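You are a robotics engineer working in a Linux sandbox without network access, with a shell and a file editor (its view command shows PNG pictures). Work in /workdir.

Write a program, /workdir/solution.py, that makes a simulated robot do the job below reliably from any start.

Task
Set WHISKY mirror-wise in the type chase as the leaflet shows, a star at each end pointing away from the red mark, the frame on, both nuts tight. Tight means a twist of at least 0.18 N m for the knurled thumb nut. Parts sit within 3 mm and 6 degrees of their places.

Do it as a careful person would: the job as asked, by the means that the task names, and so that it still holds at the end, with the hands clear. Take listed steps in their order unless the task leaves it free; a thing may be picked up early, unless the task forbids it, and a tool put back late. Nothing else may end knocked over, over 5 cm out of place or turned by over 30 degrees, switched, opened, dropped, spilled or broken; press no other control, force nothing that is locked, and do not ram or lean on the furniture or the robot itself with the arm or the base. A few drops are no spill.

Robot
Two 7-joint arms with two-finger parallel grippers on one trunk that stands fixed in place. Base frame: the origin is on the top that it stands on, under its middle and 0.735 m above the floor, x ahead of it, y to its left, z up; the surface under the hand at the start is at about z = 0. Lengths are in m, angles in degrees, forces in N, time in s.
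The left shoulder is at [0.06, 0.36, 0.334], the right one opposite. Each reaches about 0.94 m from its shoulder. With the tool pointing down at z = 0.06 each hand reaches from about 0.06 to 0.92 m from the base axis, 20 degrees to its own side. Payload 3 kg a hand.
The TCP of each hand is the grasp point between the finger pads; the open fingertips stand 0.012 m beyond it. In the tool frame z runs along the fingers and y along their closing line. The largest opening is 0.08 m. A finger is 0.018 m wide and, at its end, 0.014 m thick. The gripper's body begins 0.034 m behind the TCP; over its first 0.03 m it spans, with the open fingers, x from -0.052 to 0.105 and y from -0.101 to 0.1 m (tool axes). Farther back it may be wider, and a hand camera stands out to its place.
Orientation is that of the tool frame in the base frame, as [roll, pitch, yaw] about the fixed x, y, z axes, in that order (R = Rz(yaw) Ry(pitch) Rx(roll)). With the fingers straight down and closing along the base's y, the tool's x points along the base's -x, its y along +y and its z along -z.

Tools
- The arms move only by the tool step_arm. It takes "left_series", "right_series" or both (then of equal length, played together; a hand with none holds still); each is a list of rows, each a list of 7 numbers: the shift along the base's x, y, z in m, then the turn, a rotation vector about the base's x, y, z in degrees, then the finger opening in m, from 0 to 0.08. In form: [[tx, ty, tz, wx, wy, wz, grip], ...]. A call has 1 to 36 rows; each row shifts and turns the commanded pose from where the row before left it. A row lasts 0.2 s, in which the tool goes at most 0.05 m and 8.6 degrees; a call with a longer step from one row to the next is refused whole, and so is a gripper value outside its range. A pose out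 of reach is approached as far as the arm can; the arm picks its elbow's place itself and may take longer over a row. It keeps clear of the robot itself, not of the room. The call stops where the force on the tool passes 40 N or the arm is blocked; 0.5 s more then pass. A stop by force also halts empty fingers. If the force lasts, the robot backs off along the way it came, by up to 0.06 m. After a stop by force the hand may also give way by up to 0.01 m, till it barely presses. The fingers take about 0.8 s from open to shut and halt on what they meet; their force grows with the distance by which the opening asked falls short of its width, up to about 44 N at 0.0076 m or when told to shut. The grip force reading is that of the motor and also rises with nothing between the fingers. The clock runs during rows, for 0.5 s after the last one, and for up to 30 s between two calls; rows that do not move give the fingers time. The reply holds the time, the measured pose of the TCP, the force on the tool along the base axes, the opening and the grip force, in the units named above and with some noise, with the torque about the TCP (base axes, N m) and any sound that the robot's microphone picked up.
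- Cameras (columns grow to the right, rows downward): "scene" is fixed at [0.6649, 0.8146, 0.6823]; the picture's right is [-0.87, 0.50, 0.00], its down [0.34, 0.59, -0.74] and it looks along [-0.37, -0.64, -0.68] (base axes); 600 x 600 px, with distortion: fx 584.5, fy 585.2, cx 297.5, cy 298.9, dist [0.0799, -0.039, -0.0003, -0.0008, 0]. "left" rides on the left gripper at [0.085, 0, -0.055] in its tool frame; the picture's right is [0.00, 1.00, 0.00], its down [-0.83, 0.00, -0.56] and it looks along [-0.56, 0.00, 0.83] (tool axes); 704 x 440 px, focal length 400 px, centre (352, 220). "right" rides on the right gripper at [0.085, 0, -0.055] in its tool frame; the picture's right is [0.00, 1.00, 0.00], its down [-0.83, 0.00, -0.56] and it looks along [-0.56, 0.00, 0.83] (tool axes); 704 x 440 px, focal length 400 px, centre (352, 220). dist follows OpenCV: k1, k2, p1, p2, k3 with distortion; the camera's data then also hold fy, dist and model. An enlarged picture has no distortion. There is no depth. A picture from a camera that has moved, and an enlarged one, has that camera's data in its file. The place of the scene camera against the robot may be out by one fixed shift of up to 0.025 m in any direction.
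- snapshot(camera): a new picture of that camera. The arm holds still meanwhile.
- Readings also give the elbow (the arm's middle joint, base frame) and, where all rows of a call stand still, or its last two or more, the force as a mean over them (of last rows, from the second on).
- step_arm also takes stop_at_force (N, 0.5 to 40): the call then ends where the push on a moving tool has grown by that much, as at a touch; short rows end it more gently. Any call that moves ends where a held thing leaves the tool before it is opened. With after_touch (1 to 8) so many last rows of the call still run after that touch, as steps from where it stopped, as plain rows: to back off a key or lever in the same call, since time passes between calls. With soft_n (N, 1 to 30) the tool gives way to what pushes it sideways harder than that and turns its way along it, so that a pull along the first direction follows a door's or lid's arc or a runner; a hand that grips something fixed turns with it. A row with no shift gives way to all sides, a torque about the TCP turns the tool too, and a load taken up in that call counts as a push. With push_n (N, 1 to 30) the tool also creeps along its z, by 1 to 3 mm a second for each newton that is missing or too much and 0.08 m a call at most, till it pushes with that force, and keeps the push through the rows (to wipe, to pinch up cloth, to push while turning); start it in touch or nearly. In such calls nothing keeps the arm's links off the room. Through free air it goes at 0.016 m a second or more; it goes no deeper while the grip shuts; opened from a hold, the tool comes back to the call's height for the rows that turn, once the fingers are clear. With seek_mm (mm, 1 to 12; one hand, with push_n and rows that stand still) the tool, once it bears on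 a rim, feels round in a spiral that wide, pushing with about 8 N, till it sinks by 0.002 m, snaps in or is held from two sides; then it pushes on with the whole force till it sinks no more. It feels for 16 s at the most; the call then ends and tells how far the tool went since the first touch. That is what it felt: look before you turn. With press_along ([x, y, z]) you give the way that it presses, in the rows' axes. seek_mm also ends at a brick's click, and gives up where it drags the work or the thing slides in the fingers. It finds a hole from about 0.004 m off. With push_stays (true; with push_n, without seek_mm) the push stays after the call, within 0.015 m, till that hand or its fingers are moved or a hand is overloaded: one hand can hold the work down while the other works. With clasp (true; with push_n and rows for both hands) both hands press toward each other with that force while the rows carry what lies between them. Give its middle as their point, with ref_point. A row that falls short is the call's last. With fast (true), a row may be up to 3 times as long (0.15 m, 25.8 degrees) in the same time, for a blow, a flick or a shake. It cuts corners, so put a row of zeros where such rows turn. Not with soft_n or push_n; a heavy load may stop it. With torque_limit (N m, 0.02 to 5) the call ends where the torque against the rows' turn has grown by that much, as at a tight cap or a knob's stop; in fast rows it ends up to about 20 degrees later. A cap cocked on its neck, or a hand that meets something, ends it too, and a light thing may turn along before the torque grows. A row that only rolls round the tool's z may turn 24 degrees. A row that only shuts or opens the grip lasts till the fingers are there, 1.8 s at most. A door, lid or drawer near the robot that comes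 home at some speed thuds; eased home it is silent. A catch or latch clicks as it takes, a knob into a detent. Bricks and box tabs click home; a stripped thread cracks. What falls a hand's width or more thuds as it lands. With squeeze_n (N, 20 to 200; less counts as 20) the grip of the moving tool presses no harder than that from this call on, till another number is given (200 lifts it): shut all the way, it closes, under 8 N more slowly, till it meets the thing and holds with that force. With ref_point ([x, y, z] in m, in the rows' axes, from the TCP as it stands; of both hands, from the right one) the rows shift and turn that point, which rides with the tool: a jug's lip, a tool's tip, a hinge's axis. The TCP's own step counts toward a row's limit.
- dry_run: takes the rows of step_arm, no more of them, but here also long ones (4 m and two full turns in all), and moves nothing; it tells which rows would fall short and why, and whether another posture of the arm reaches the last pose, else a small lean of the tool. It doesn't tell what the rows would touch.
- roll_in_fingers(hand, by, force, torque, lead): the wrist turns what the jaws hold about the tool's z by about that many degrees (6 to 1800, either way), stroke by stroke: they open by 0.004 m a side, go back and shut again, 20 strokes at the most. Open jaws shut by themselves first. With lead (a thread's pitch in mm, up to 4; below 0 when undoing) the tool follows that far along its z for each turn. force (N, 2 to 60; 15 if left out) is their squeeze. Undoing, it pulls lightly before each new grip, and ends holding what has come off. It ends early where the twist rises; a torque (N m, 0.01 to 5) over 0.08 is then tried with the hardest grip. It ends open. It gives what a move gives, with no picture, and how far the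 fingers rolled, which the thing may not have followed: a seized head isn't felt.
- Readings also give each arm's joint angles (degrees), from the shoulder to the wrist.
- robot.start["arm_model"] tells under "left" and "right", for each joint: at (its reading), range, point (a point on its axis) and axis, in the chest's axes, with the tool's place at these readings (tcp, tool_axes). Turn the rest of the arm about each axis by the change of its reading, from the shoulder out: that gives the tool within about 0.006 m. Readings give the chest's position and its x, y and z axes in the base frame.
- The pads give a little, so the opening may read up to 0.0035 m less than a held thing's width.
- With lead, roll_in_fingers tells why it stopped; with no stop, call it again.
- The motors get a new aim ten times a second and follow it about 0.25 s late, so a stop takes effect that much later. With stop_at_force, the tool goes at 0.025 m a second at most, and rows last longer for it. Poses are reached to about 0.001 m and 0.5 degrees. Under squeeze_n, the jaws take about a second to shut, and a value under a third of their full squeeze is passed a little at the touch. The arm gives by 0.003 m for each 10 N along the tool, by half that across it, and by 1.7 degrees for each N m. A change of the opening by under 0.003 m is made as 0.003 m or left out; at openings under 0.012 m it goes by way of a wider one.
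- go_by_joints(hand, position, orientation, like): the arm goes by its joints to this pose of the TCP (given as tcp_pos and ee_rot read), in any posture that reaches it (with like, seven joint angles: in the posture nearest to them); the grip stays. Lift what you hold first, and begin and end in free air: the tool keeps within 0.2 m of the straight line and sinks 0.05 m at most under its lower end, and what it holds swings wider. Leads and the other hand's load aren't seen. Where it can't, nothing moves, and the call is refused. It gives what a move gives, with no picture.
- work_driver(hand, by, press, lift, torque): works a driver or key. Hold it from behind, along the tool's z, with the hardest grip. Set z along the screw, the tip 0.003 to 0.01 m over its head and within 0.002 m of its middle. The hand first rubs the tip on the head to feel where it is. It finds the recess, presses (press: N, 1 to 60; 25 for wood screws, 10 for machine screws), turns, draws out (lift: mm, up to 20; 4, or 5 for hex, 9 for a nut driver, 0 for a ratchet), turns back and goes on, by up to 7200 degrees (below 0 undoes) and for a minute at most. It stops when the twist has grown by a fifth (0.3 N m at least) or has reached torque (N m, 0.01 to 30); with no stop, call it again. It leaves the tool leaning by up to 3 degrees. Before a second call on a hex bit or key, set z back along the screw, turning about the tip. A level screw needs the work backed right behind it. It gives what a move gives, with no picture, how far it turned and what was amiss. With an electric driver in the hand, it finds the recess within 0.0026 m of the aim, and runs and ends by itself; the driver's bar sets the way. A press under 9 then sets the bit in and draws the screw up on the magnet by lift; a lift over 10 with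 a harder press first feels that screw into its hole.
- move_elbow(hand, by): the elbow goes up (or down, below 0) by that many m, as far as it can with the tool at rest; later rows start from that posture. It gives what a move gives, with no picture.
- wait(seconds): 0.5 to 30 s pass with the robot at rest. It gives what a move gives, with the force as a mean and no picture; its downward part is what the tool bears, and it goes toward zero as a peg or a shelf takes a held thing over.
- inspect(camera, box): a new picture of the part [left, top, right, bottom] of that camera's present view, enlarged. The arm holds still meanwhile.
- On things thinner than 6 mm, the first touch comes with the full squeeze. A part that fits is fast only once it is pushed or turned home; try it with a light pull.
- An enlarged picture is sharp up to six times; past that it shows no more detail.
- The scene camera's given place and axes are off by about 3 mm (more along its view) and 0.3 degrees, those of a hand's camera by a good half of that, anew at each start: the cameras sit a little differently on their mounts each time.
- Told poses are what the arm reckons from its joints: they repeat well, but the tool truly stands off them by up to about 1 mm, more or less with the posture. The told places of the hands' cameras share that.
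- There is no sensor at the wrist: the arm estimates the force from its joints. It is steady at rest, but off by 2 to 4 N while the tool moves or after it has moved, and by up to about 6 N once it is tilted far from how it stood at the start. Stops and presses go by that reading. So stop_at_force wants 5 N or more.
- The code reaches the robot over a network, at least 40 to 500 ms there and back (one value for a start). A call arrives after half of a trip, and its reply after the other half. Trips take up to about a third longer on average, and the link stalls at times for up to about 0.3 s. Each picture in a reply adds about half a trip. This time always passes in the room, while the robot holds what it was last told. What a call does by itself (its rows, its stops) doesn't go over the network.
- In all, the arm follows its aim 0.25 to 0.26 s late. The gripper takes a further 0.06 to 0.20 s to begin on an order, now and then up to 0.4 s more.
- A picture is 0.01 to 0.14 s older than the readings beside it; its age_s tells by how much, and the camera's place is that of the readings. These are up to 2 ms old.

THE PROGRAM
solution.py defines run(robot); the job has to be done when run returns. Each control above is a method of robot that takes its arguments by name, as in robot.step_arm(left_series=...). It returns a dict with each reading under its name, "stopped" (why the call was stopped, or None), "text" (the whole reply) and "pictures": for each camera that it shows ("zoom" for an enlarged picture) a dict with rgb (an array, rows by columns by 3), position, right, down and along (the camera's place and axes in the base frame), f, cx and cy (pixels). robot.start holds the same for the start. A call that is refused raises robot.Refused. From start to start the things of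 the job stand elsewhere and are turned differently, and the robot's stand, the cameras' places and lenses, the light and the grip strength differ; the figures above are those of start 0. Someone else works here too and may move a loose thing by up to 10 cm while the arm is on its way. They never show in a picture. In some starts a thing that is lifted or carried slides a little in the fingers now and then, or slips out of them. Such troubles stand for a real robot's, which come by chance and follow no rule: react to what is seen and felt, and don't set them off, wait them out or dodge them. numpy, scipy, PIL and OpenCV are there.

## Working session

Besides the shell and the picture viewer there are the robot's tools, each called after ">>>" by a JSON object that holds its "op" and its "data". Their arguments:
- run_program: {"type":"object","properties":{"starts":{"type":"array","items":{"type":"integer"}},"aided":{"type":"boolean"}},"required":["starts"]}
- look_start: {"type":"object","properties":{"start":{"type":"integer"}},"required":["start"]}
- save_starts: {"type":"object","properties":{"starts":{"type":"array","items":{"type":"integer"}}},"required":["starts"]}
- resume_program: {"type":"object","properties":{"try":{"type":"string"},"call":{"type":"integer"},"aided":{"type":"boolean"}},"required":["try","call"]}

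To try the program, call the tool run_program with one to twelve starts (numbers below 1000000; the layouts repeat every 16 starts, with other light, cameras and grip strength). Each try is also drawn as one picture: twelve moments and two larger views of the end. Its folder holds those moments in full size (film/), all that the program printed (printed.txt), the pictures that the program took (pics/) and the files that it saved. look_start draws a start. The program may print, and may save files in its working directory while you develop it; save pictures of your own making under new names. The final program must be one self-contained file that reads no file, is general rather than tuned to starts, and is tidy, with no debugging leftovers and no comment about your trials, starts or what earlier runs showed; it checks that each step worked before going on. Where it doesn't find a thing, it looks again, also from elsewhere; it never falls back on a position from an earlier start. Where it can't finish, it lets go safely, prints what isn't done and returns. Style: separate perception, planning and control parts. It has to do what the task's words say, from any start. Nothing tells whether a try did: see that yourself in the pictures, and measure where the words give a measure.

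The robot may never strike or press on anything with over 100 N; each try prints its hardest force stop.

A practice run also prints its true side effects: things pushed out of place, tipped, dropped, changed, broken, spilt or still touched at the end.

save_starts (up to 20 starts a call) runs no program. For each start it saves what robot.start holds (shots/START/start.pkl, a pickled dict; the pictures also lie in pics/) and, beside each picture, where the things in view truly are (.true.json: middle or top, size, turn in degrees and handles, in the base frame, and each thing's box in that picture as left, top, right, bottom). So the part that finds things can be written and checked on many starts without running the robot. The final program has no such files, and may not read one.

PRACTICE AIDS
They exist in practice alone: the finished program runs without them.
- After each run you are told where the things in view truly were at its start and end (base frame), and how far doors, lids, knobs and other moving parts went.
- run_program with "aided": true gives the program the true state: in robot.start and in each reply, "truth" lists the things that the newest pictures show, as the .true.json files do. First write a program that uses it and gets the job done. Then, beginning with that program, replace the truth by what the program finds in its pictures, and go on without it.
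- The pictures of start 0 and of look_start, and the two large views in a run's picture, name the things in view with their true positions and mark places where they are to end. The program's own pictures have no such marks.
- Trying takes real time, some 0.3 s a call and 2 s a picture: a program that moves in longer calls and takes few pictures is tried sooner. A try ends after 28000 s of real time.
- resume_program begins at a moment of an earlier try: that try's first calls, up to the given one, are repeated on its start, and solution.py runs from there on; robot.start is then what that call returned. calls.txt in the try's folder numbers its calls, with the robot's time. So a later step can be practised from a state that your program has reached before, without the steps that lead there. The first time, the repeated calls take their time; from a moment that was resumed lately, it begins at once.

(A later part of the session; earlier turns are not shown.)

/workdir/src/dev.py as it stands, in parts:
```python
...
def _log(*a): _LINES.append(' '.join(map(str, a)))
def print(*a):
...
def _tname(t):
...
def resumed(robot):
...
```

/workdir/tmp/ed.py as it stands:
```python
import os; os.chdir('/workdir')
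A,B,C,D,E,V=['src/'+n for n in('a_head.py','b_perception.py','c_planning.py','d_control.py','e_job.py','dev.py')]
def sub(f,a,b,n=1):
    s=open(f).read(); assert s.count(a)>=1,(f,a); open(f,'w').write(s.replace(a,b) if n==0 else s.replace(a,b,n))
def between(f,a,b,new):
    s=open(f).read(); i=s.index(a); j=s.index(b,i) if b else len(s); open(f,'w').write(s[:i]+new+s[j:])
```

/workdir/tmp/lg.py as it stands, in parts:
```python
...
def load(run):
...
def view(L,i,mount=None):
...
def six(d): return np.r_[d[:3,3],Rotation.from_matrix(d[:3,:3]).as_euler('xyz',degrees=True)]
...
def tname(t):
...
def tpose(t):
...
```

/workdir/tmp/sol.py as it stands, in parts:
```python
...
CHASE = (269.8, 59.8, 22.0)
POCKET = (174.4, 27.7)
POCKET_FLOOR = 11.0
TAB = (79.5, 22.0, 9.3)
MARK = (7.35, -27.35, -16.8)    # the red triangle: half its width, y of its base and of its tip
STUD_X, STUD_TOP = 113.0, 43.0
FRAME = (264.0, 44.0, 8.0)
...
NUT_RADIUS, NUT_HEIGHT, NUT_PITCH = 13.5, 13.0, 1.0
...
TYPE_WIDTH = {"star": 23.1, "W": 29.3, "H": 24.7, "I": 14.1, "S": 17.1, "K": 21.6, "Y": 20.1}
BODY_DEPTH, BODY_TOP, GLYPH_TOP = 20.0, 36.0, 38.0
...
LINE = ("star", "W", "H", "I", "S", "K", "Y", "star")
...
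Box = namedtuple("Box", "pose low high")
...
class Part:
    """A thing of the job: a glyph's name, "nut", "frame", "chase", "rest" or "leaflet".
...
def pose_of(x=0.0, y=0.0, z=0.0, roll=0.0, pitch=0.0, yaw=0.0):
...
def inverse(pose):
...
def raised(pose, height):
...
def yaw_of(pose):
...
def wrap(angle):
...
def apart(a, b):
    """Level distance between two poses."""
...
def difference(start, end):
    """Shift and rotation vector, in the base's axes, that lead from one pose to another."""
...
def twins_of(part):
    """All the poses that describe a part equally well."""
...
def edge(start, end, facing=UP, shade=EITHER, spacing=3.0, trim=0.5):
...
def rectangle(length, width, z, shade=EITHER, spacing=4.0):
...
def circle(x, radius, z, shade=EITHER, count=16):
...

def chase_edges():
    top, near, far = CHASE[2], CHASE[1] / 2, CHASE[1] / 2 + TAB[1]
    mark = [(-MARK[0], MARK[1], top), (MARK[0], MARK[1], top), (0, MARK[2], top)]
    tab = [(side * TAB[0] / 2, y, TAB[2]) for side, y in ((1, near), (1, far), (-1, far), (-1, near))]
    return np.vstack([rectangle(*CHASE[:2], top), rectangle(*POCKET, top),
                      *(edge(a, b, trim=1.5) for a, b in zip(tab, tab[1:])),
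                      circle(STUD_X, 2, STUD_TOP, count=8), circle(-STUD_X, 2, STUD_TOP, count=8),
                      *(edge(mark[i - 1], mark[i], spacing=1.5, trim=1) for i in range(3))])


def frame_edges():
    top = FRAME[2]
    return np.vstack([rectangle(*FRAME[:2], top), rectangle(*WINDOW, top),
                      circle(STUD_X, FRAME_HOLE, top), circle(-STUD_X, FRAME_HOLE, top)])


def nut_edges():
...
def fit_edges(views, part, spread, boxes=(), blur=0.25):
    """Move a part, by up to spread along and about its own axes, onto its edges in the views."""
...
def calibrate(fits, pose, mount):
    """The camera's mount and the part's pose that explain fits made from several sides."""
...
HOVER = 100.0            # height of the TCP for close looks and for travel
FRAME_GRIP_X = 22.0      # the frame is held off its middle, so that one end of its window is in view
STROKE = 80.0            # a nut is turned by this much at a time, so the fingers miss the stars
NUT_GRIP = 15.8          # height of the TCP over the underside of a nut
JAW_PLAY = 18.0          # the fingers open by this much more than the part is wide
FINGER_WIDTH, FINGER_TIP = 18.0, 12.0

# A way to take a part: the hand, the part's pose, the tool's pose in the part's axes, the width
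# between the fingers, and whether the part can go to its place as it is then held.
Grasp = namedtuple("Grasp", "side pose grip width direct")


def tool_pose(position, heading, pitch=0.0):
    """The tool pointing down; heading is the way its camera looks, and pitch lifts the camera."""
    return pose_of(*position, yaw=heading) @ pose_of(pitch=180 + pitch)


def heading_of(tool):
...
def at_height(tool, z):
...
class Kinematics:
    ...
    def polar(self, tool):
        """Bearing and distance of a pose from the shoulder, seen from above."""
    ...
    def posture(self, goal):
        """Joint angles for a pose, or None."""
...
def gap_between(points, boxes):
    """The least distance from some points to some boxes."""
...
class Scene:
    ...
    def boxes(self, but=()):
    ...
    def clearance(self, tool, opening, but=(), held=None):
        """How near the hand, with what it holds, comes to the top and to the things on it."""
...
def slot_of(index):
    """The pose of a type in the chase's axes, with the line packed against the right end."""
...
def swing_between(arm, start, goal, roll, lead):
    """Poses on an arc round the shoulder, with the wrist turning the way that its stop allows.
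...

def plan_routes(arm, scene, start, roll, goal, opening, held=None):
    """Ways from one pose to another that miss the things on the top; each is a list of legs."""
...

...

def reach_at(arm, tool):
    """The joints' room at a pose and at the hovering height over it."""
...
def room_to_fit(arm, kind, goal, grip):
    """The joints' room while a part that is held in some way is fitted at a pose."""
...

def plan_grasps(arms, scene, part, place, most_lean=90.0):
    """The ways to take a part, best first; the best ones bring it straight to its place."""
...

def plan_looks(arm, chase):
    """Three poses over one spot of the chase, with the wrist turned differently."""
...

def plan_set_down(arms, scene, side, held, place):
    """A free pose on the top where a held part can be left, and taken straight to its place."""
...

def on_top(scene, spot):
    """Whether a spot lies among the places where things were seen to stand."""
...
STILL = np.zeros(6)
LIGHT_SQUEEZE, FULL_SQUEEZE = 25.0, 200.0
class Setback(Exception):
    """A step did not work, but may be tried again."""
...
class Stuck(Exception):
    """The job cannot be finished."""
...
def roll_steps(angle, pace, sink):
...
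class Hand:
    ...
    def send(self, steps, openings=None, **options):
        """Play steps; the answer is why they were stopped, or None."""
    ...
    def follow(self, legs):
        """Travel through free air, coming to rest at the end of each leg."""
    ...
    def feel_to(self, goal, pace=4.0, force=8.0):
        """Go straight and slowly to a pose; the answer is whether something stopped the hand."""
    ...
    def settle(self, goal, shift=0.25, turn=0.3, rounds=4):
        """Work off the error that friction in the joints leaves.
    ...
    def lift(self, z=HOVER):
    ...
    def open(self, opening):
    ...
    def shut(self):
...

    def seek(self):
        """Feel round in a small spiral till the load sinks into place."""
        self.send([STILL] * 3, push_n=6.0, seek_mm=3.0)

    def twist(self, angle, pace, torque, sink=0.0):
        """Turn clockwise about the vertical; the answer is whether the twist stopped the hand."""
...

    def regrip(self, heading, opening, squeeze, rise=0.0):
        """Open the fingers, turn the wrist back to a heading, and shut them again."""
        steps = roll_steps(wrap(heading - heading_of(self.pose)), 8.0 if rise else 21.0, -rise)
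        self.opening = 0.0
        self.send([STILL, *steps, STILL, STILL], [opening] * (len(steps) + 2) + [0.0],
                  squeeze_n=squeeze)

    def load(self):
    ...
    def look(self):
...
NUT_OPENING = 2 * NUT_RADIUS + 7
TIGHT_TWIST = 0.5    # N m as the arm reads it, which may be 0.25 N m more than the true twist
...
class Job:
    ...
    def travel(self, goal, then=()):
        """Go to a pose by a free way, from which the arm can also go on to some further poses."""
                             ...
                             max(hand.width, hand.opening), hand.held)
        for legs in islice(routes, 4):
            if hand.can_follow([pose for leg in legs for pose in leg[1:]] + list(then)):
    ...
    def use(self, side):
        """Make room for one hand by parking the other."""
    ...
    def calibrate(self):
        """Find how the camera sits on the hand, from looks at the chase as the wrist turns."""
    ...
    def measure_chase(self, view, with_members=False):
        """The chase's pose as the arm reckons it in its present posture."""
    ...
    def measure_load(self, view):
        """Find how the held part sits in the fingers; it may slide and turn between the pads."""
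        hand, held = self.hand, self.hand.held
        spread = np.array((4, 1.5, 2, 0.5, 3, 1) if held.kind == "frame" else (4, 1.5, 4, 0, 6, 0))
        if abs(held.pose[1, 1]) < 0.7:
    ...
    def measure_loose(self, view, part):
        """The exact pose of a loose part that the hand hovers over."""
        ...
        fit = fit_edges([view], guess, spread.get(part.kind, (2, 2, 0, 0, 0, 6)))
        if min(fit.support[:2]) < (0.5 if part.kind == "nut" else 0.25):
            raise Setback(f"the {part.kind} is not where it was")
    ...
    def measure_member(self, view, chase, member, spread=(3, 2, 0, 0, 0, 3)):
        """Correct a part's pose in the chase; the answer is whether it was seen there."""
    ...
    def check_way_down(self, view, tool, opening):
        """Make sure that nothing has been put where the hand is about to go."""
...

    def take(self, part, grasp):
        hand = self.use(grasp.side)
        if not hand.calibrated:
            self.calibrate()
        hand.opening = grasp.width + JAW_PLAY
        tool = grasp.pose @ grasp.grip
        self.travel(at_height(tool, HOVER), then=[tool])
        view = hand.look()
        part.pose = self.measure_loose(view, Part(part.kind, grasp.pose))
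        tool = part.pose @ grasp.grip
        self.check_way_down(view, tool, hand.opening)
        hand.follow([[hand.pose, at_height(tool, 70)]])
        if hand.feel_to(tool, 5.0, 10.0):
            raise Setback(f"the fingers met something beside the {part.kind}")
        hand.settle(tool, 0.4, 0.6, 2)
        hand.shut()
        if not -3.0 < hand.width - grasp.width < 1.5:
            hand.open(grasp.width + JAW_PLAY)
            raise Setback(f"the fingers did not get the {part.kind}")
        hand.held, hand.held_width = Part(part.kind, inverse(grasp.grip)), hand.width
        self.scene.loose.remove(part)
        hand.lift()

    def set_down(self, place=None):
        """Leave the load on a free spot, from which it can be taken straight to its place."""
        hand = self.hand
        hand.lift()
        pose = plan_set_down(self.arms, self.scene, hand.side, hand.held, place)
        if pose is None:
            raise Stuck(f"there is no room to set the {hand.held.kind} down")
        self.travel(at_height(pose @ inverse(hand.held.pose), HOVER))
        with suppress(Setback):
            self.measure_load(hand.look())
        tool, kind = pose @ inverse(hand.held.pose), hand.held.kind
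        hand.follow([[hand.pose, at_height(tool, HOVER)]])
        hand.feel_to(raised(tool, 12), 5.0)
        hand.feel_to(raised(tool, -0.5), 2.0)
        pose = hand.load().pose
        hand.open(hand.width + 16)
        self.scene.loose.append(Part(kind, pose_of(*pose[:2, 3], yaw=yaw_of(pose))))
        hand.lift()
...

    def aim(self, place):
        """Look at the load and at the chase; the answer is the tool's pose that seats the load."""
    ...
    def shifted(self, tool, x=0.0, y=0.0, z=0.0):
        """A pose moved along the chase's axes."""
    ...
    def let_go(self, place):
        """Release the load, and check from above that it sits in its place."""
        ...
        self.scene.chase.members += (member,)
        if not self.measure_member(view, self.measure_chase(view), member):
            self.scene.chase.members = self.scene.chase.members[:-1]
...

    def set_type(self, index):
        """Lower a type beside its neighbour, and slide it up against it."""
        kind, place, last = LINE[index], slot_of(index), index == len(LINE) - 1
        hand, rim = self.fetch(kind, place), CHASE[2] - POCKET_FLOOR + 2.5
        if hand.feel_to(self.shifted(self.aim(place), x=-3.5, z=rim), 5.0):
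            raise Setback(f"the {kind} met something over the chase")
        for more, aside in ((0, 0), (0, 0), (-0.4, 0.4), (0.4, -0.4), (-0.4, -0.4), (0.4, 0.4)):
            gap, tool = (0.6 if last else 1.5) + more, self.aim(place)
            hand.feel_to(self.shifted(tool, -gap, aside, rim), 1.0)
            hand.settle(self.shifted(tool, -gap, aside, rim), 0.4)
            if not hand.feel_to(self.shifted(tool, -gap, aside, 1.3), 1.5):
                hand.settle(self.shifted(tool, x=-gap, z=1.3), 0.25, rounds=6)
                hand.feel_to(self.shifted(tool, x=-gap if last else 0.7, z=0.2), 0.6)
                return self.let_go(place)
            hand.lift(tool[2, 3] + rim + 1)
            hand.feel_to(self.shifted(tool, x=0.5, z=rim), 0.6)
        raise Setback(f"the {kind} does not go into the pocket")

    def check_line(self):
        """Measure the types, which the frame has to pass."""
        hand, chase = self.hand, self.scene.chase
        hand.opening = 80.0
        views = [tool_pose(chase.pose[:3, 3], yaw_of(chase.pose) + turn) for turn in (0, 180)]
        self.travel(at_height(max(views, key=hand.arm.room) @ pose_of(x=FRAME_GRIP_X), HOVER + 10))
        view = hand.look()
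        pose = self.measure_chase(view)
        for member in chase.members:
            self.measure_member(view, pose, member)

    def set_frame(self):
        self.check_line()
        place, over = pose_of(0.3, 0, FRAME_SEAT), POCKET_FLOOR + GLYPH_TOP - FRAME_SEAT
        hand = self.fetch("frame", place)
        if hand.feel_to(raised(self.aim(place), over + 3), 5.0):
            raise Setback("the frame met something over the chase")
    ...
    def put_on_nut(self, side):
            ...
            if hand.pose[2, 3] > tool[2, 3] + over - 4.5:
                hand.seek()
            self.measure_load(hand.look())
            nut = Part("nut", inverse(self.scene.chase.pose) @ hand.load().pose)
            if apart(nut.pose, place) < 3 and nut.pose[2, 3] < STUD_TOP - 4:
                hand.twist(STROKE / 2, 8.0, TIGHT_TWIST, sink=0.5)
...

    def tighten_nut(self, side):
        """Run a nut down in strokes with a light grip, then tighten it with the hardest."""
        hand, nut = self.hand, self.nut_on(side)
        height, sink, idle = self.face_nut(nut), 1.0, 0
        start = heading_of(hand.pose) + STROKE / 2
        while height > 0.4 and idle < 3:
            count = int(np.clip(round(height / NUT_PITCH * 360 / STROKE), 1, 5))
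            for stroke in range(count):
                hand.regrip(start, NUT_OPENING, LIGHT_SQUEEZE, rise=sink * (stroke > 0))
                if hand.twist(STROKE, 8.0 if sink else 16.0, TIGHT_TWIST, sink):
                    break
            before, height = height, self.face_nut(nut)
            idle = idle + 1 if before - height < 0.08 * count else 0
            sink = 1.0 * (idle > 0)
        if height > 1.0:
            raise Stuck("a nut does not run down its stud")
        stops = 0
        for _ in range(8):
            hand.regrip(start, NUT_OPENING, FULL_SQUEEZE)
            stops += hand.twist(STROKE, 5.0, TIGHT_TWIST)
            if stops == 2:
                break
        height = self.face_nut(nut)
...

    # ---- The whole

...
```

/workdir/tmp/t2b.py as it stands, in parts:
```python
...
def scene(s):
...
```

View /workdir/tmp/o.png

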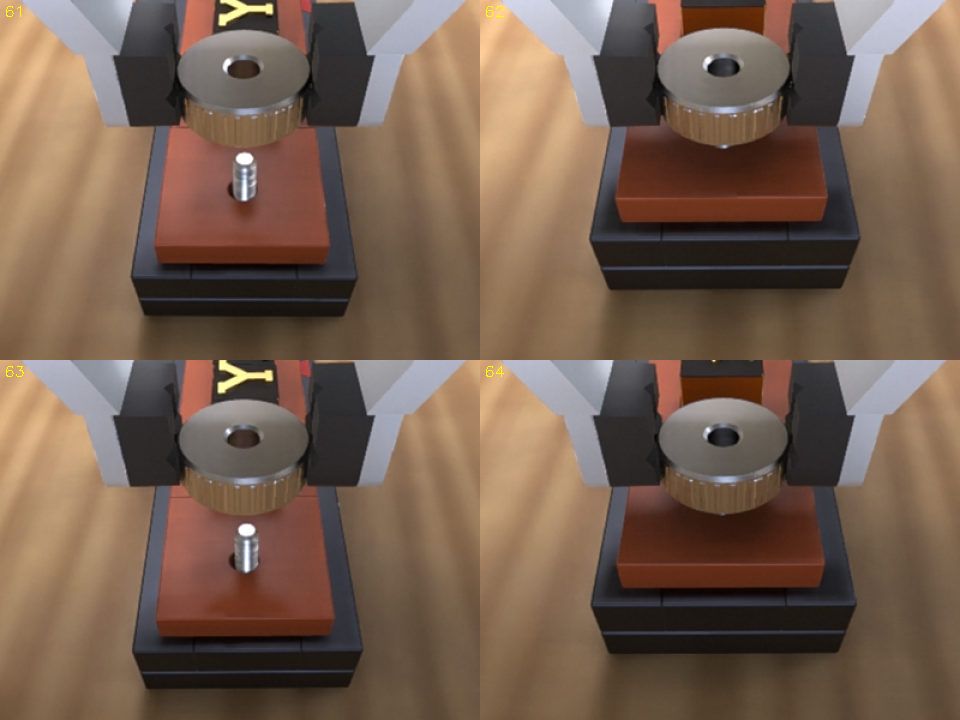

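```bash
cd /workdir/tmp && cat > stat.py <<'EOF'
from lg import *
import collections
runs=sys.argv[1:]
S=collections.defaultdict(list)
for run in runs:
  for d in sorted(glob.glob(f'/workdir/runs/{run}*')):
    name=d.split('/')[-1]; L=load(name+'/..'[:0]) if False else pickle.load(open(d+'/log.pkl','rb'))
    prev=None
    for k,f in enumerate(L['fits']):
        v=L['views'][f['views'][0]]; who=f['who'].split('<')
        if who[0]=='measure_chase':
            c=[t for t in v['truth'] if tname(t)=='chase']
            if c:
                e=six(inverse(tpose(c[0]))@f['out']); S['chase',who[1],who[2]].append(e[:3])
                if abs(e[0])>2.2 or abs(e[1])>2: print(name,k,f['who'],e[:3],f['support'][:2])
        if who[0]=='measure_load' and prev!='measure_load' and last_take:
            a,b=inverse(v['tool'])@f['pose'],inverse(v['tool'])@f['out']; e=difference(a,b)[[0,1,2,4]]
            S['load',f['kind'],''].append(e); last_take=False
        if who[0]=='measure_loose': last_take=True; S['loose',f['kind'],''].append(f['support'][:2])
        if who[0]=='measure_member': S['member',f['kind'] if f['kind'] in('nut','frame','I') else 'type',who[1]].append(f['support'][:2])
        prev=who[0]
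for k in sorted(S):
    a=np.array(S[k]); print(k,len(a),'med',np.median(a,0),'min',a.min(0),'max',a.max(0))
for k in sorted(S):
    if k[0]=='load': print(k[1],' '.join(f'({e[0]:.1f},{e[2]:.1f},{e[3]:.0f})' for e in S[k]))
EOF
mv stat.py stats1.py; python3 stats1.py 027 029
```

```text
027_start3 106 measure_chase<face_nut<tighten_nut [-5.13 -1.37 -1.1 ] [0.7  0.71]
029_start12 104 measure_chase<aim<put_on_nut [-5.45 -0.39  0.01] [0.71 0.8 ]
029_start12 106 measure_chase<aim<put_on_nut [-6.7  -0.29 -0.18] [0.77 0.79]
029_start12 109 measure_chase<aim<put_on_nut [-5.12 -1.46 -1.5 ] [0.78 0.74]
029_start12 112 measure_chase<aim<put_on_nut [-6.47  0.15 -0.02] [0.77 0.79]
('chase', 'aim', 'put_on_nut') 32 med [-0.27 -0.01 -0.04] min [-6.7  -1.46 -1.84] max [0.43 0.89 0.55]
('chase', 'aim', 'set_frame') 16 med [-0.31  0.07  0.32] min [-1.42 -0.45 -0.57] max [0.77 1.02 0.78]
('chase', 'aim', 'set_type') 162 med [-0.14  0.02 -0.05] min [-2.17 -1.84 -0.85] max [1.59 1.92 0.82]
('chase', 'check_line', 'set_frame') 8 med [0.06 0.02 0.29] min [-0.78 -1.21 -0.12] max [0.89 0.84 0.65]
('chase', 'face_nut', 'tighten_nut') 130 med [-0.3   0.09 -0.29] min [-5.13 -1.37 -1.1 ] max [0.8  0.96 0.22]
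('chase', 'let_go', 'set_frame') 8 med [-0.03 -0.01  0.04] min [-0.62 -0.44 -0.2 ] max [0.59 1.04 0.46]
('chase', 'let_go', 'set_type') 76 med [0.01 0.   0.06] min [-1.82 -1.96 -0.81] max [1.58 1.92 0.84]
('load', 'H', '') 14 med [ 0.    0.19 -0.56 -0.47] min [-5.22 -1.36 -1.74 -0.96] max [1.48 1.14 2.32 0.56]
('load', 'I', '') 10 med [-0.74 -0.23 -0.19 -0.32] min [-1.57 -1.27 -0.73 -0.65] max [0.95 0.94 2.19 0.3 ]
('load', 'K', '') 10 med [-0.1  -0.03 -0.52 -0.73] min [-0.97 -0.83 -1.89 -1.2 ] max [ 1.3   0.36  3.06 -0.52]
('load', 'S', '') 10 med [-0.49 -0.57 -0.22 -0.32] min [-1.81 -1.07 -1.4  -0.93] max [ 1.04  1.43  2.17 -0.  ]
('load', 'W', '') 11 med [-0.11 -0.44 -0.18 -0.36] min [-1.64 -1.05 -1.41 -0.84] max [0.53 0.36 0.54 0.01]
('load', 'Y', '') 10 med [ 0.04  0.24 -0.54 -0.34] min [-1.46 -0.73 -0.88 -1.42] max [1.57 1.08 0.02 0.98]
('load', 'frame', '') 8 med [1.31 0.16 0.01 0.09] min [-0.08 -0.62 -0.53 -0.33] max [1.9  0.53 1.19 0.24]
('load', 'nut', '') 15 med [-0.11 -0.01 -0.46 -0.26] min [-1.96 -0.82 -1.03 -0.71] max [0.93 0.8  0.15 0.11]
('load', 'star', '') 21 med [-0.24  0.09 -0.44 -0.44] min [-2.02 -1.14 -1.26 -1.1 ] max [ 1.29  0.89  4.03 -0.07]
('loose', 'H', '') 14 med [0.62 0.76] min [0.55 0.51] max [0.89 0.88]
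('loose', 'I', '') 10 med [0.63 0.81] min [0.55 0.62] max [0.71 0.84]
('loose', 'K', '') 10 med [0.68 0.71] min [0.57 0.61] max [0.85 0.78]
('loose', 'S', '') 10 med [0.63 0.77] min [0.58 0.56] max [0.84 0.81]
('loose', 'W', '') 11 med [0.55 0.76] min [0.48 0.72] max [0.64 0.83]
('loose', 'Y', '') 11 med [0.65 0.74] min [0.55 0.65] max [0.95 0.91]
('loose', 'frame', '') 8 med [0.48 0.62] min [0.41 0.58] max [0.74 0.63]
('loose', 'nut', '') 23 med [0.7  0.55] min [0.57 0.37] max [0.86 0.81]
('loose', 'star', '') 24 med [0.64 0.75] min [0.52 0.58] max [0.89 0.84]
('member', 'I', 'check_line') 8 med [0.33 0.59] min [0.23 0.43] max [0.46 0.69]
('member', 'I', 'let_go') 10 med [0.39 0.64] min [0.23 0.26] max [0.43 0.77]
('member', 'frame', 'let_go') 8 med [0.41 0.78] min [0.21 0.72] max [0.8  0.81]
('member', 'nut', 'face_nut') 130 med [0.82 0.81] min [0.74 0.66] max [0.9  0.92]
('member', 'type', 'check_line') 56 med [0.41 0.7 ] min [0.27 0.49] max [0.71 0.86]
('member', 'type', 'let_go') 66 med [0.45 0.67] min [0.23 0.5 ] max [0.67 0.85]
H (-5.2,2.3,-0) (-0.2,-1.2,-1) (0.3,-0.3,-1) (-1.0,-0.2,-0) (-0.3,-0.5,-0) (0.3,-1.2,-1) (-0.4,-0.5,-1) (0.1,-1.7,-1) (1.5,-0.6,-0) (1.3,-0.9,1) (-0.6,-0.8,-1) (1.0,-0.2,-0) (0.1,0.0,0) (-0.1,-1.6,-0)
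I (-1.5,-0.0,-0) (0.8,2.2,-0) (-0.7,0.0,0) (-0.1,-0.7,-0) (-1.6,-0.2,0) (0.3,-0.6,-1) (1.0,-0.7,-1) (-0.8,0.5,-0) (-0.8,-0.4,-0) (-1.0,-0.2,-0)
K (-0.0,-0.1,-1) (0.3,2.1,-1) (-0.5,-0.0,-1) (-0.9,-0.5,-1) (1.3,-1.4,-1) (0.1,-1.0,-1) (-0.2,-0.6,-1) (-1.0,-1.3,-1) (0.6,-1.9,-1) (-0.4,3.1,-1)
S (-0.7,-0.6,-0) (0.3,2.2,-0) (-1.8,0.5,-1) (-0.7,1.0,-0) (-0.4,-1.4,-1) (-0.1,-1.0,-0) (-0.6,-0.6,-1) (1.0,-0.6,-0) (-1.3,0.3,-0) (0.1,0.1,-0)
W (0.5,-0.5,-0) (0.2,-0.1,-1) (-1.6,0.5,-0) (0.2,-0.3,-1) (0.5,-0.7,-0) (-1.5,-0.2,-0) (0.4,-0.4,-0) (-0.1,-1.4,-1) (-0.3,0.2,-0) (-0.6,0.0,0) (-1.1,0.3,-0)
Y (-0.5,-0.5,-0) (1.5,0.0,1) (0.3,-0.0,-1) (1.6,-0.8,-1) (0.1,-0.8,-1) (-0.5,-0.9,-0) (-1.2,-0.2,-1) (0.9,-0.6,-0) (-1.5,-0.7,-0) (-0.1,-0.3,-0)
frame (-0.1,-0.4,0) (1.9,-0.3,-0) (1.3,-0.5,-0) (0.2,0.5,0) (1.5,0.1,0) (1.6,1.2,0) (1.3,-0.1,0) (1.2,0.1,-0)
nut (-0.7,-0.3,-0) (0.5,0.0,-0) (-2.0,0.1,-0) (-0.7,-0.2,-0) (-0.8,-0.5,-1) (-0.2,0.1,-0) (-0.1,-0.2,0) (0.7,-0.7,-1) (0.9,-0.5,-0) (0.0,-1.0,-0) (0.6,-0.5,-0) (-0.4,-0.7,0) (-0.1,-0.7,-0) (0.2,-0.1,0) (-0.7,-0.8,-0)
star (-0.2,-0.4,-0) (-2.0,0.3,-1) (-1.0,-1.0,-0) (1.0,4.0,-0) (1.3,-0.4,-0) (-0.1,-0.2,-0) (-0.8,-0.5,-0) (0.9,-0.8,-1) (0.4,-1.3,-1) (-0.3,-0.8,-1) (-0.9,-0.1,-1) (-1.9,0.1,-0) (0.5,1.3,-0) (-0.8,-0.9,-0) (0.7,-0.4,-1) (-0.6,-0.5,-1) (0.3,-1.0,-1) (0.7,0.8,-0) (-1.4,-0.5,-1) (0.7,-0.4,-0) (-0.3,-0.6,-0)
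```

```bash
cd /workdir && for f in runs/027_start? runs/029_start*; do echo "== $f"; grep -B1 " lift<set_type" $f/log.txt | grep "feel_to" | sed -e 's/.*load@chase//; s/stopped in/s/; s/(left.*//; s/  */ /g' | tr '\n' '|'; echo; done; echo; for f in runs/027_start? runs/029_start*; do grep -B1 " open<let_go<set_type" $f/log.txt | grep "feel_to" | sed -e 's/.*load@chase *\[ *//; s/stopped in row/s/; s/(left.*//; s/(right.*//' | awk '{printf "%s%s ", $1, ($0 ~ /s [0-9]/)?"*":""} END{print ""}'; done; python3 -c "
import sys; sys.path.insert(0,'tmp')
from sol import *
print([round(slot_of(i)[0,3],1) for i in range(8)])"
```

```text
== runs/027_start2

== runs/027_start3
 [-54.51 0.29 21.31 0.2 -0.19 -0.09] s row 4 |
== runs/027_start4

== runs/027_start5

== runs/029_start10

== runs/029_start11

== runs/029_start12

== runs/029_start13
 [-74.78 0.18 20.55 0. 0.28 0.03] s row 7 |
== runs/029_start6

== runs/029_start7

== runs/029_start8
 [20.58 0.24 11.42 -0. 0.22 0.02] s row 10 | [20.96 -0.42 11.64 -0.2 -0.18 0.02] s row 11 | [21.51 1.2 22.52 -0. 0.26 -0.11] s row 3 | [21.08 -0.56 11.88 -0. -0.16 0.4 ] s row 10 | [ 1.28 0.05 12.24 -0. -0.05 0.1 ] s row 10 | [ 1.69 0.06 20.82 -0.1 0.09 0.12] s row 4 | [ 2.23 0.42 21.02 -0.2 -0.11 0.07] s row 5 |
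== runs/029_start9


75.54 49.66 22.36 3.15 -12.3 -31.14 -52.36 -75.22 
75.72 49.85 22.59 3.04 -11.97 -31.55 -52.28 -74.44 
75.24 49.82 22.17 2.76 -12.65 -32.02 
75.53 49.34 22.77 3.29 -12.74 -31.13 -52.56 -74.82 
75.54 49.66 22. 2.9 -11.55 -31.86 -52.52 -74.77 
75.81 49.03 22.55 2.32 -12.07 -31.96 -52.17 -74.82 
75.26 49.46 22.19 2.79 -11.8 -31.18 -52.95 -74.84 
74.76 49.77 22.08 2.5 -12.47 -31.46 -52.37 -75.01 
75.62 49.35 22.3 2.79 -12.46 -31.93 -52.62 -75.11 
75.62 50.06 
75.18 48.02 22.85 0.88* 

[np.float64(75.6), np.float64(49.4), np.float64(22.4), np.float64(3.1), np.float64(-12.6), np.float64(-31.9), np.float64(-52.8), np.float64(-74.4)]
```

```bash
cd /workdir/tmp && cat > t5.py <<'EOF'
from st import *
import sol
base=chase_edges()
def extra(mid):
    L,W=CHASE[0]/2,CHASE[1]/2; rows=[]
    for s in(-1,1):
        rows+=[edge((s*L,-W,0),(s*L,W,0),(s,0,0),spacing=3,trim=2)]
        if mid: rows+=[edge((s*L,-W,mid),(s*L,W,mid),(s,0,0),spacing=3,trim=2)]
        rows+=[edge((s*L,e*W,1),(s*L,e*W,21),(s,0,0)) for e in(-1,1)]
    return np.vstack(rows)
models={'old':base,'bottom':np.vstack([base,extra(0)])}
orig=sol.edges_of
res={}
for run in('029_start12','027_start3','029_start13','029_start10'):
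    L=load(run)
    for k,f in enumerate(L['fits']):
        if f['who'].startswith('measure_chase') and 'nut' in f['who'] and (k%3==0 or 'aim' in f['who'] or k==106):
            v=L['views'][f['views'][0]]; c=tpose([t for t in v['truth'] if tname(t)=='chase'][0]); V=[view(L,f['views'][0])]
            st=L['states'][v['call']-1]; ch=part_(st['chase']); held=[Box(*b) for b in f['boxes']]
            for name,m in models.items():
                sol.edges_of=lambda kind:m if kind=='chase' else orig(kind)
                for off in(0,-2.5):
                    r=fit_edges(V,Part('chase',c@pose_of(x=off)),f['spread'],held)
                    res.setdefault((name,off),[]).append(six(inverse(c)@r.pose)[[0,2]])
for k,a in res.items():
    a=np.array(a); print(k,len(a),np.round(np.sort(a[:,0])[[0,1,2,3,len(a)//2,-3,-2,-1]],1),a[:,1].mean().round(2),a[:,1].std().round(2))
EOF
python3 t5.py
```

```text
('old', 0) 34 [-2.1 -1.9 -1.5 -1.5 -0.5  0.2  0.2  0.2] -0.22 0.52
('old', -2.5) 34 [-6.4 -6.2 -6.1 -5.9 -0.7  0.1  0.2  0.2] -0.26 0.53
('bottom', 0) 34 [-1.6 -1.3 -1.2 -1.  -0.4  0.6  0.6  0.8] -0.09 0.31
('bottom', -2.5) 34 [-2.5 -1.6 -1.3 -1.2 -0.5  0.6  0.6  0.8] -0.2 0.48
```

```bash
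cd /workdir && cp -r src src_v3 && PYTHONPATH=tmp python3 - <<'EOF'
from ed import *
# ---------------- perception
between(B,"def chase_edges():","def frame_edges():",'''def chase_edges():
    end, near, far, top = CHASE[0] / 2, CHASE[1] / 2, CHASE[1] / 2 + TAB[1], CHASE[2]
    mark = [(-MARK[0], MARK[1], top), (MARK[0], MARK[1], top), (0, MARK[2], top)]
    tab = [(side * TAB[0] / 2, y, TAB[2])
           for side, y in ((1, near), (1, far), (-1, far), (-1, near))]
    rows = [rectangle(*CHASE[:2], top), rectangle(*POCKET, top)]
    rows += [edge(a, b, trim=1.5) for a, b in zip(tab, tab[1:])]
    rows += [edge(mark[i - 1], mark[i], spacing=1.5, trim=1) for i in range(3)]
    for side in (-1, 1):
        face = [(side * end, y, z) for y, z in ((-near, top), (-near, 0), (near, 0), (near, top))]
        rows += [edge(a, b, (side, 0, 0), trim=1.5) for a, b in zip(face, face[1:])]
        rows += [circle(side * STUD_X, 2, STUD_TOP, count=8)]
    return np.vstack(rows)


''')
# ---------------- planning
between(C,"JAW_PLAY = 18.0","def tool_pose(",'''FINGER_WIDTH, FINGER_TIP = 18.0, 12.0

# A way to hold a part: the tool's pose in the part's axes before the fingers shut and after,
# their opening before and after, and how awkward it is.
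Grip = namedtuple("Grip", "aim hold opening width cost")

# A grip by one hand on a part at a pose, and whether the part can then go straight to its place.
Grasp = namedtuple("Grasp", "side pose grip direct")


''')
between(C,"def plan_routes(","def reach_at(",'''def backed_out(scene, tool, distance):
    """A pose that is near the robot's body, moved out toward the chase."""
    if scene.chase is None or scene.body_gap(tool) > 40:
        return tool
    way = (scene.chase.pose - tool)[:2, 3]
    return pose_of(*distance * way / np.linalg.norm(way)) @ tool


def plan_routes(arm, scene, start, roll, goal, opening, held=None):
    """Ways from one pose to another that miss the things on the top; each is a list of legs."""
    allowed = min(12.0, *(scene.clearance(end, opening, held=held) - 1 for end in (start, goal)))
    cramped = min(scene.body_gap(start), scene.body_gap(goal)) <= 40
    for distance, lead in product((0, 70, 140) if cramped else (0,), (0, 1, -1)):
        for height in (HOVER - 5, 160, 240, 330):
            first, last = (at_height(end, max(end[2, 3], height)) for end in (start, goal))
            ends = [backed_out(scene, end, distance) for end in (first, last)]
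            if arm.posture(ends[1]) is None:
                continue
            arc = [first, *swing_between(arm, *ends, roll, lead), last]
            if all(arm.room(pose) > -0.5 for pose in arc[3:-2:2]) and all(
                    scene.clearance(pose, opening, held=held) >= allowed for pose in arc):
                yield [[start, first], arc, [last, goal]]
                break


@lru_cache(maxsize=None)
def grips_for(kind):
    """The ways to hold an upright part. A type that is taken askew turns as the fingers shut."""
    if kind == "frame":
        tools = [pose_of(yaw=yaw) @ tool_pose((-FRAME_GRIP_X, 0, 14), 0) for yaw in (0, 180)]
        return [Grip(tool, tool, FRAME[1] + 18, FRAME[1], 0) for tool in tools]
    grips = []
    for pitch, play in product((0, 15, -15, 30, -30, 45, -45), (18, 8)):
        cost = abs(pitch) + 18 - play
        if kind == "nut":
            tool = tool_pose((0, 0, NUT_GRIP + abs(pitch) / 15), 0, pitch)
            grips.append(Grip(tool, tool, 2 * NUT_RADIUS + play, 2 * NUT_RADIUS, cost))
            continue
        for heading, skew in product((0, 180, 90, 270), (0, 22, -22)):
            sizes = (BODY_DEPTH, TYPE_WIDTH[kind])
            width, length = sizes[::-1] if heading % 180 else sizes
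            # The fingers must not stand out on the side where the type's neighbour will be.
            reach = FINGER_WIDTH / 2 + FINGER_TIP * np.sin(np.radians(abs(pitch))) + 2.5
            x = min(0.0, length / 2 - reach) if abs(pitch) < 20 and not heading % 180 else 0.0
            tool = tool_pose((x, 0, 32), heading, pitch)
            span = width * np.cos(np.radians(skew)) + length * np.sin(np.radians(abs(skew)))
            grips.append(Grip(pose_of(yaw=skew) @ tool, tool, span + play, width,
                              cost + 2 * abs(skew) + 5 * bool(heading % 180)))
    return grips


''')
between(C,"def plan_grasps(","def plan_looks(",'''def plan_grasps(arms, scene, part, place, most_cost=np.inf):
    """The ways to take a part, best first; the best ones bring it straight to its place."""
    ranked = []
    for grip, side in product(grips_for(part.kind), arms):
        if grip.cost > most_cost:
            continue
        end_room = -1.0
        if place is not None:
            end_room = room_to_fit(arms[side], part.kind, scene.chase.pose @ place, grip.hold)
        for pose in twins_of(part):
            tool = pose @ grip.aim
            room = reach_at(arms[side], tool)
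            if room < 4:
                continue
            gap = min(scene.clearance(at_height(tool, z), grip.opening, but=(part, scene.rest))
                      for z in np.linspace(tool[2, 3], HOVER, 3))
            body_gap = min(scene.body_gap(tool), scene.body_gap(at_height(tool, HOVER)))
            if gap < 1.5 or body_gap < -60:
                continue
            worth = min(room, 30) / 2 + 3 * min(gap, 12) - grip.cost + 8 * (side == "left")
            worth += min(body_gap, 20) + (4 * body_gap - 100) * (body_gap < 0)
            worth += (end_room > 15) * (100 + min(end_room, 30) / 2)
            ranked.append((worth, Grasp(side, pose, grip, end_room > 15)))
    return [grasp for _, grasp in sorted(ranked, key=lambda pair: -pair[0])]


def plan_pick(arms, scene, kind, place):
    """Parts to take, each with a grasp, best first.

    These are the parts of a kind, and at last their neighbours, which may be in the way.
    """
    parts = sorted((part for part in scene.loose if part.kind == kind), key=lambda part: -part.score)
    parts = sorted(parts[:2 if kind in ("star", "nut") else 1],
                   key=lambda part: apart(part.pose, scene.chase.pose @ place))
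    plans = [[(part, grasp) for grasp in plan_grasps(arms, scene, part, place)[:MOST_GRASPS]]
             for part in parts]
    yield from chain(*sorted(filter(None, plans), key=lambda plan: not plan[0][1].direct))
    for part in parts:
        for other in sorted(scene.loose, key=lambda other: apart(other.pose, part.pose)):
            if other not in parts and other.kind != "frame" and apart(other.pose, part.pose) < 120:
                yield from product([other], plan_grasps(arms, scene, other, None)[:MOST_GRASPS])


''')
sub(C,"FINGER_WIDTH, FINGER_TIP = 18.0, 12.0\n","FINGER_WIDTH, FINGER_TIP = 18.0, 12.0\nMOST_GRASPS = 24         # so many grasps on one part are put to the robot\n")
between(C,"def plan_set_down(","def on_top(",'''def free_spots(arms, scene):
    """Places on the top that are well clear of everything, the handiest first."""
    middle = pose_of(*np.mean([arm.shoulder for arm in arms.values()], axis=0))
    spots = [scene.chase.pose @ pose_of(x, y)
             for x in range(-320, 321, 40) for y in range(-280, 1, 40)]
    gaps = [gap_between(spot[None, :3, 3], scene.boxes()) for spot in spots]
    return sorted((spot for spot, gap in zip(spots, gaps) if gap >= 50 and on_top(scene, spot)),
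                  key=lambda spot: apart(spot, scene.chase.pose) + apart(spot, middle) / 2)


def plan_set_downs(arms, scene, side, held, place):
    """Poses on the top where a held part can be left; at first those that suit its place."""
    def poses():
        for spot in free_spots(arms, scene):
            for turn in (0, 180, 45, 225, -45, 135, 90, 270):
                pose = pose_of(*spot[:2, 3], yaw=arms[side].polar(spot)[0] + turn)
                tool = pose @ inverse(held.pose)
                if (reach_at(arms[side], tool) >= 20 and scene.body_gap(at_height(tool, HOVER)) >= 20
                        and scene.clearance(raised(tool, 5), 50, held=held) >= 7):
                    yield pose

    def suits(pose):
        grasps = plan_grasps(arms, scene, Part(held.kind, pose), place, most_cost=1)
        return any(grasp.direct for grasp in grasps[:1])

    if place is not None:
        yield from islice(filter(suits, poses()), 8)
    yield from islice(poses(), 0, 60, 3)


''')
# ---------------- control
sub(D,'''    def regrip(self, heading, opening, squeeze, rise=0.0):
        """Open the fingers, turn the wrist back to a heading, and shut them again."""
        steps = roll_steps(wrap(heading - heading_of(self.pose)), 8.0 if rise else 21.0, -rise)
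        self.opening = 0.0
        self.send([STILL, *steps, STILL, STILL], [opening] * (len(steps) + 2) + [0.0],
                  squeeze_n=squeeze)
''','''    def regrip(self, heading, opening, rise=0.0):
        """Open the fingers, turn the wrist back to a heading, and shut them again lightly."""
        steps = roll_steps(wrap(heading - heading_of(self.pose)), 8.0 if rise else 21.0, -rise)
        self.opening = 0.0
        self.send([STILL, *steps, STILL, STILL], [opening] * (len(steps) + 2) + [0.0],
                  squeeze_n=LIGHT_SQUEEZE)

    def tighten(self, angle, torque):
        """Turn with the hardest grip, and end open.

        The answer is how far the fingers went before the twist reached the torque, or None.
        """
        reply = self.robot.roll_in_fingers(hand=self.side, by=angle, force=60, torque=torque,
                                           lead=NUT_PITCH)
        self.readings.update(reply)
        self.opening = self.width
        return reply["fingers rolled"] if "torque" in (reply["stopped"] or "") else None
''')
# ---------------- job
sub(E,"for legs in islice(routes, 4):","for legs in routes:")
between(E,"    def take(self, part, grasp):","    def aim(self, place):",'''    def take(self, part, grasp):
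        hand, grip = self.use(grasp.side), grasp.grip
        if not hand.calibrated:
            self.calibrate()
        hand.opening = grip.opening
        tool = grasp.pose @ grip.aim
        self.travel(at_height(tool, HOVER), then=[tool])
        view = hand.look()
        part.pose = self.measure_loose(view, Part(part.kind, grasp.pose))
        tool = part.pose @ grip.aim
        self.check_way_down(view, tool, hand.opening)
        hand.follow([[hand.pose, at_height(tool, 70)]])
        if hand.feel_to(tool, 5.0, 10.0):
            raise Setback(f"the fingers met something beside the {part.kind}")
        hand.settle(tool, 0.4, 0.6, 2)
        hand.shut()
        if not -3.0 < hand.width - grip.width < 1.5:
            hand.open(grip.opening)
            raise Setback(f"the fingers did not get the {part.kind}")
        hand.held, hand.held_width = Part(part.kind, inverse(grip.hold)), hand.width
        self.scene.loose.remove(part)
        hand.lift()

    def carry_to_free_spot(self, place):
        """Bring the load over a spot where it can be left; the answer is its pose there."""
        hand = self.hand
        for pose in plan_set_downs(self.arms, self.scene, hand.side, hand.held, place):
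            tool = pose @ inverse(hand.held.pose)
            with suppress(NoWay):
                self.travel(at_height(tool, HOVER), then=[tool])
                return pose
        raise Stuck(f"there is no room to set the {hand.held.kind} down")

    def set_down(self, place=None):
        """Leave the load on a free spot, from which it can be taken straight to its place."""
        hand, kind = self.hand, self.hand.held.kind
        hand.lift()
        pose = self.carry_to_free_spot(place)
        with suppress(Setback):
            self.measure_load(hand.look())
        tool = pose @ inverse(hand.held.pose)
        hand.follow([[hand.pose, at_height(tool, HOVER)]])
        hand.feel_to(raised(tool, 12), 5.0)
        hand.feel_to(raised(tool, -1.0), 2.0)
        pose = hand.load().pose
        hand.open(hand.width + 16)
        self.scene.loose.append(Part(kind, pose_of(*pose[:2, 3], yaw=yaw_of(pose))))
        hand.lift()

    def take_any(self, kind, place):
        """Take a part of some kind, or else one that is in its way.

        The answer is whether it can go to the place as it is held.
        """
        for part, grasp in plan_pick(self.arms, self.scene, kind, place):
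            with suppress(NoWay):
                self.take(part, grasp)
                return grasp.direct
        raise Setback(f"no {kind} was found that a hand can take")

    def fetch(self, kind, place):
        """Get a part into a hand, and bring it over its place in the chase."""
        for _ in range(6):
            if self.take_any(kind, place):
                tool = self.scene.chase.pose @ place @ inverse(self.hand.held.pose)
                with suppress(NoWay):
                    self.travel(at_height(tool, HOVER), then=[tool])
                    return self.hand
            self.set_down(place if self.hand.held.kind == kind else None)
        raise Setback(f"the {kind} could not be taken squarely")

''')
sub(E,'< (0.5 if part.kind == "nut" else 0.25):','< 0.25 or max(fit.support[:2]) < 0.4:')
sub(E,"else (4, 1.5, 4, 0, 6, 0))","else (4, 1.5, 4, 0, 4, 0))")
between(E,"    def set_type(self, index):","    def check_line(self):",'''    def set_type(self, index):
        """Lower a type beside its neighbour, and slide it up against it."""
        kind, place = LINE[index], slot_of(index)
        hand, rim = self.fetch(kind, place), CHASE[2] - POCKET_FLOOR + 2.5
        gap = 0.6 if index == len(LINE) - 1 else 2.0
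        slack = 0.0
        if index:
            slack = max(slack, (slot_of(index - 1) - self.scene.chase.members[-1].pose)[0, 3])
        if hand.feel_to(self.shifted(self.aim(place), x=-4.0 - slack, z=rim), 5.0):
            raise Setback(f"the {kind} met something over the chase")
        for number in range(4):
            tool = self.aim(place)
            if number or slack > gap:
                hand.feel_to(self.shifted(tool, x=0.7, z=rim), 0.6)    # this closes up the line
            hand.feel_to(self.shifted(tool, x=-gap, z=rim), 1.0)
            hand.settle(self.shifted(tool, x=-gap, z=rim), 0.4)
            hand.feel_to(self.shifted(tool, x=-gap, z=1.5), 1.5)
            if number and hand.pose[2, 3] > tool[2, 3] + 5:
                hand.seek(2.0)
            if hand.pose[2, 3] < tool[2, 3] + 5:
                return self.seat_type(place, tool, gap)
            hand.lift(tool[2, 3] + rim + 1)
        raise Setback(f"the {kind} does not go into the pocket")

    def seat_type(self, place, tool, gap):
        """Square a type up in the pocket, slide it to its place, and let it go."""
        hand = self.hand
        height = hand.pose[2, 3] - tool[2, 3]
        height = 1.5 if abs(height - 1.5) < 0.4 else height + 1.0    # clear of the floor
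        hand.settle(self.shifted(tool, x=-gap, z=height), 0.25, rounds=6)
        hand.feel_to(self.shifted(tool, x=1.0 if gap > 1 else -gap, z=height - 0.8), 0.6)
        self.let_go(place)

''')
sub(D,'''    def seek(self):
        """Feel round in a small spiral till the load sinks into place."""
        self.send([STILL] * 3, push_n=6.0, seek_mm=3.0)''','''    def seek(self, reach):
        """Feel round in a small spiral till the load sinks into place."""
        self.send([STILL] * 3, push_n=6.0, seek_mm=reach)''')
sub(E,"hand.seek()","hand.seek(3.0)")
sub(E,"apart(nut.pose, place) < 3 and","apart(nut.pose, place) < 6 and")
sub(E,"if not self.measure_member(view, self.measure_chase(view), member):","if not self.measure_member(view, self.measure_chase(view), member, (6, 2, 0, 0, 0, 3)):")
between(E,"    def tighten_nut(self, side):","    # ---- The whole",'''    def tighten_nut(self, side):
        """Run a nut down in strokes with a light grip, then tighten it with the hardest."""
        hand, nut = self.hand, self.nut_on(side)
        height, idle = self.face_nut(nut), 0
        start, sink = heading_of(hand.pose) + STROKE / 2, 1.0
        while height > 1.2 and idle < 3:
            count = int(np.clip(round((height - 0.6) / NUT_PITCH * 360 / STROKE), 2, 5))
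            for stroke in range(count):
                hand.regrip(start, NUT_OPENING, rise=sink * (stroke > 0))
                if hand.twist(STROKE, 8.0 if sink else 16.0, TIGHT_TWIST, sink):
                    break
            before, height = height, self.face_nut(nut)
            idle = idle + 1 if before - height < 0.08 * count else 0
            sink = 1.0 * (idle > 0)
        if height > 2.0:
            raise Stuck("a nut does not run down its stud")
        for torque in [0.2] * 12 + [0.3, 0.2, 0.2]:
            hand.follow([[hand.pose, tool_pose(hand.pose[:3, 3], start - 2)]])
            _log('RES',torque,hand.tighten(STROKE - 5, torque),round(self.face_nut(nut),2), _nutyaw(hand))
        hand.lift()

''')
open(V,'a').write('''
def _nutyaw(hand):
    ts=[t for t in DEV['truth'] if _tname(t)=='nut']
    return ts and min(ts,key=lambda t:np.hypot(t['centre'][0]*1e3-hand.pose[0,3],t['centre'][1]*1e3-hand.pose[1,3]))['yaw']
''')
EOF
cat > src/x1.py <<'EOF'
def experiment(robot):
    job=resumed(robot); hand=job.hand
    job.tighten_nut(-1)
EOF
grep -n "face_nut<tighten" runs/029_start6/log.txt | grep "feel_to" | cut -c1-60 | tail -6;  grep -n "face_nut<tighten" runs/029_start13/log.txt | grep "feel_to" | cut -c1-60 | tail -7
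```

```text
577:#500 959s l feel_to<face_nut<tighten_nut n4 [532.1 366. 
593:#514 990s l feel_to<face_nut<tighten_nut n3 [532.9 365.2
609:#528 1023s l feel_to<face_nut<tighten_nut n3 [531.9 365.
623:#540 1058s l feel_to<face_nut<tighten_nut n3 [532.5 366.
633:#548 1074s l feel_to<face_nut<tighten_nut n3 [532.2 365.
655:#568 1146s l feel_to<face_nut<tighten_nut n3 [532.2 366.
584:#508 960s l feel_to<face_nut<tighten_nut n4 [430.7 276.8
600:#522 990s l feel_to<face_nut<tighten_nut n3 [431.  277.1
614:#534 1015s l feel_to<face_nut<tighten_nut n3 [430.9 276.
624:#542 1030s l feel_to<face_nut<tighten_nut n3 [430.5 276.
636:#552 1059s l feel_to<face_nut<tighten_nut n3 [431.1 277.
648:#562 1087s l feel_to<face_nut<tighten_nut n4 [430.6 276.
670:#582 1155s l feel_to<face_nut<tighten_nut n3 [430.4 277.
```

```bash
cd /workdir && cat > src/x1.py <<'EOF'
def experiment(robot):
    job=resumed(robot); hand=job.hand; nut=job.nut_on(-1); job.face_nut(nut); start=heading_of(hand.pose)+40
    for torque in [0.2] * 10 + [0.25,0.3,0.35, 0.2, 0.2]:
        hand.follow([[hand.pose, tool_pose(hand.pose[:3, 3], start - 2)]])
        _log('RES',torque,hand.tighten(STROKE - 5, torque),hand.readings['stopped'],hand.readings['strokes'],round(hand.readings['clock']),hand.pose[:3,3],round(job.face_nut(nut),2), _nutyaw(hand))
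EOF
python3 build.py dev 029_start13:508 x1
```

```text
built 1841 lines
```

>>> {"op": "resume_program", "data": {"try": "029_start13", "call": 508, "aided": true}}

```text
start 13: the program ran to its end; ended at 1231 s after 95 calls; force stops 0; side effects: none; picture: runs/032_start13/film.png
truly, at the start (base frame, m): steel type chase middle [0.359, 0.189, 0.022], turned -135.0 degrees; brass star type middle [0.204, 0.189, 0.019], turned -110.0 degrees; brass letter y type middle [0.186, 0.095, 0.019], turned 88.0 degrees; brass letter k type middle [0.423, 0.413, 0.019], turned -112.0 degrees; brass letter s type middle [0.318, 0.27, 0.019], turned 31.0 degrees; brass letter i type middle [0.235, 0.266, 0.019], turned 47.0 degrees; brass letter h type middle [0.078, 0.161, 0.019], turned -179.0 degrees; brass letter w type middle [0.347, 0.388, 0.019], turned 0.0 degrees; brass star type middle [0.404, 0.35, 0.019], turned -116.0 degrees; orange clamp frame middle [0.492, 0.17, 0.018], turned -133.0 degrees; knurled thumb nut middle [0.339, 0.023, 0.007], turned 137.0 degrees; knurled thumb nut middle [0.229, -0.015, 0.007], turned 102.0 degrees; strap stamp leaflet middle [0.621, 0.004, 0.133], turned -136.0 degrees; frame rest middle [0.492, 0.17, 0.007], turned -133.0 degrees; small carton of rivets middle [0.437, -0.284, 0.025], turned -131.0 degrees
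truly, at the end (base frame, m): steel type chase middle [0.359, 0.189, 0.022], turned -135.0 degrees; brass star type middle [0.298, 0.143, 0.029], turned -135.0 degrees; brass letter y type middle [0.388, 0.234, 0.029], turned -135.0 degrees; brass letter k type middle [0.373, 0.219, 0.029], turned -135.0 degrees; brass letter s type middle [0.36, 0.205, 0.029], turned -135.0 degrees; brass letter i type middle [0.349, 0.194, 0.029], turned 45.0 degrees; brass letter h type middle [0.335, 0.18, 0.029], turned 45.0 degrees; brass letter w type middle [0.316, 0.161, 0.029], turned -135.0 degrees; brass star type middle [0.404, 0.25, 0.029], turned -135.0 degrees; orange clamp frame middle [0.351, 0.196, 0.026], turned 45.0 degrees; knurled thumb nut middle [0.271, 0.116, 0.037], turned -85.0 degrees; knurled thumb nut middle [0.43, 0.277, 0.037], turned 88.0 degrees; frame rest middle [0.492, 0.17, 0.007], turned -133.0 degrees; strap stamp leaflet middle [0.621, 0.004, 0.133], turned -136.0 degrees
```

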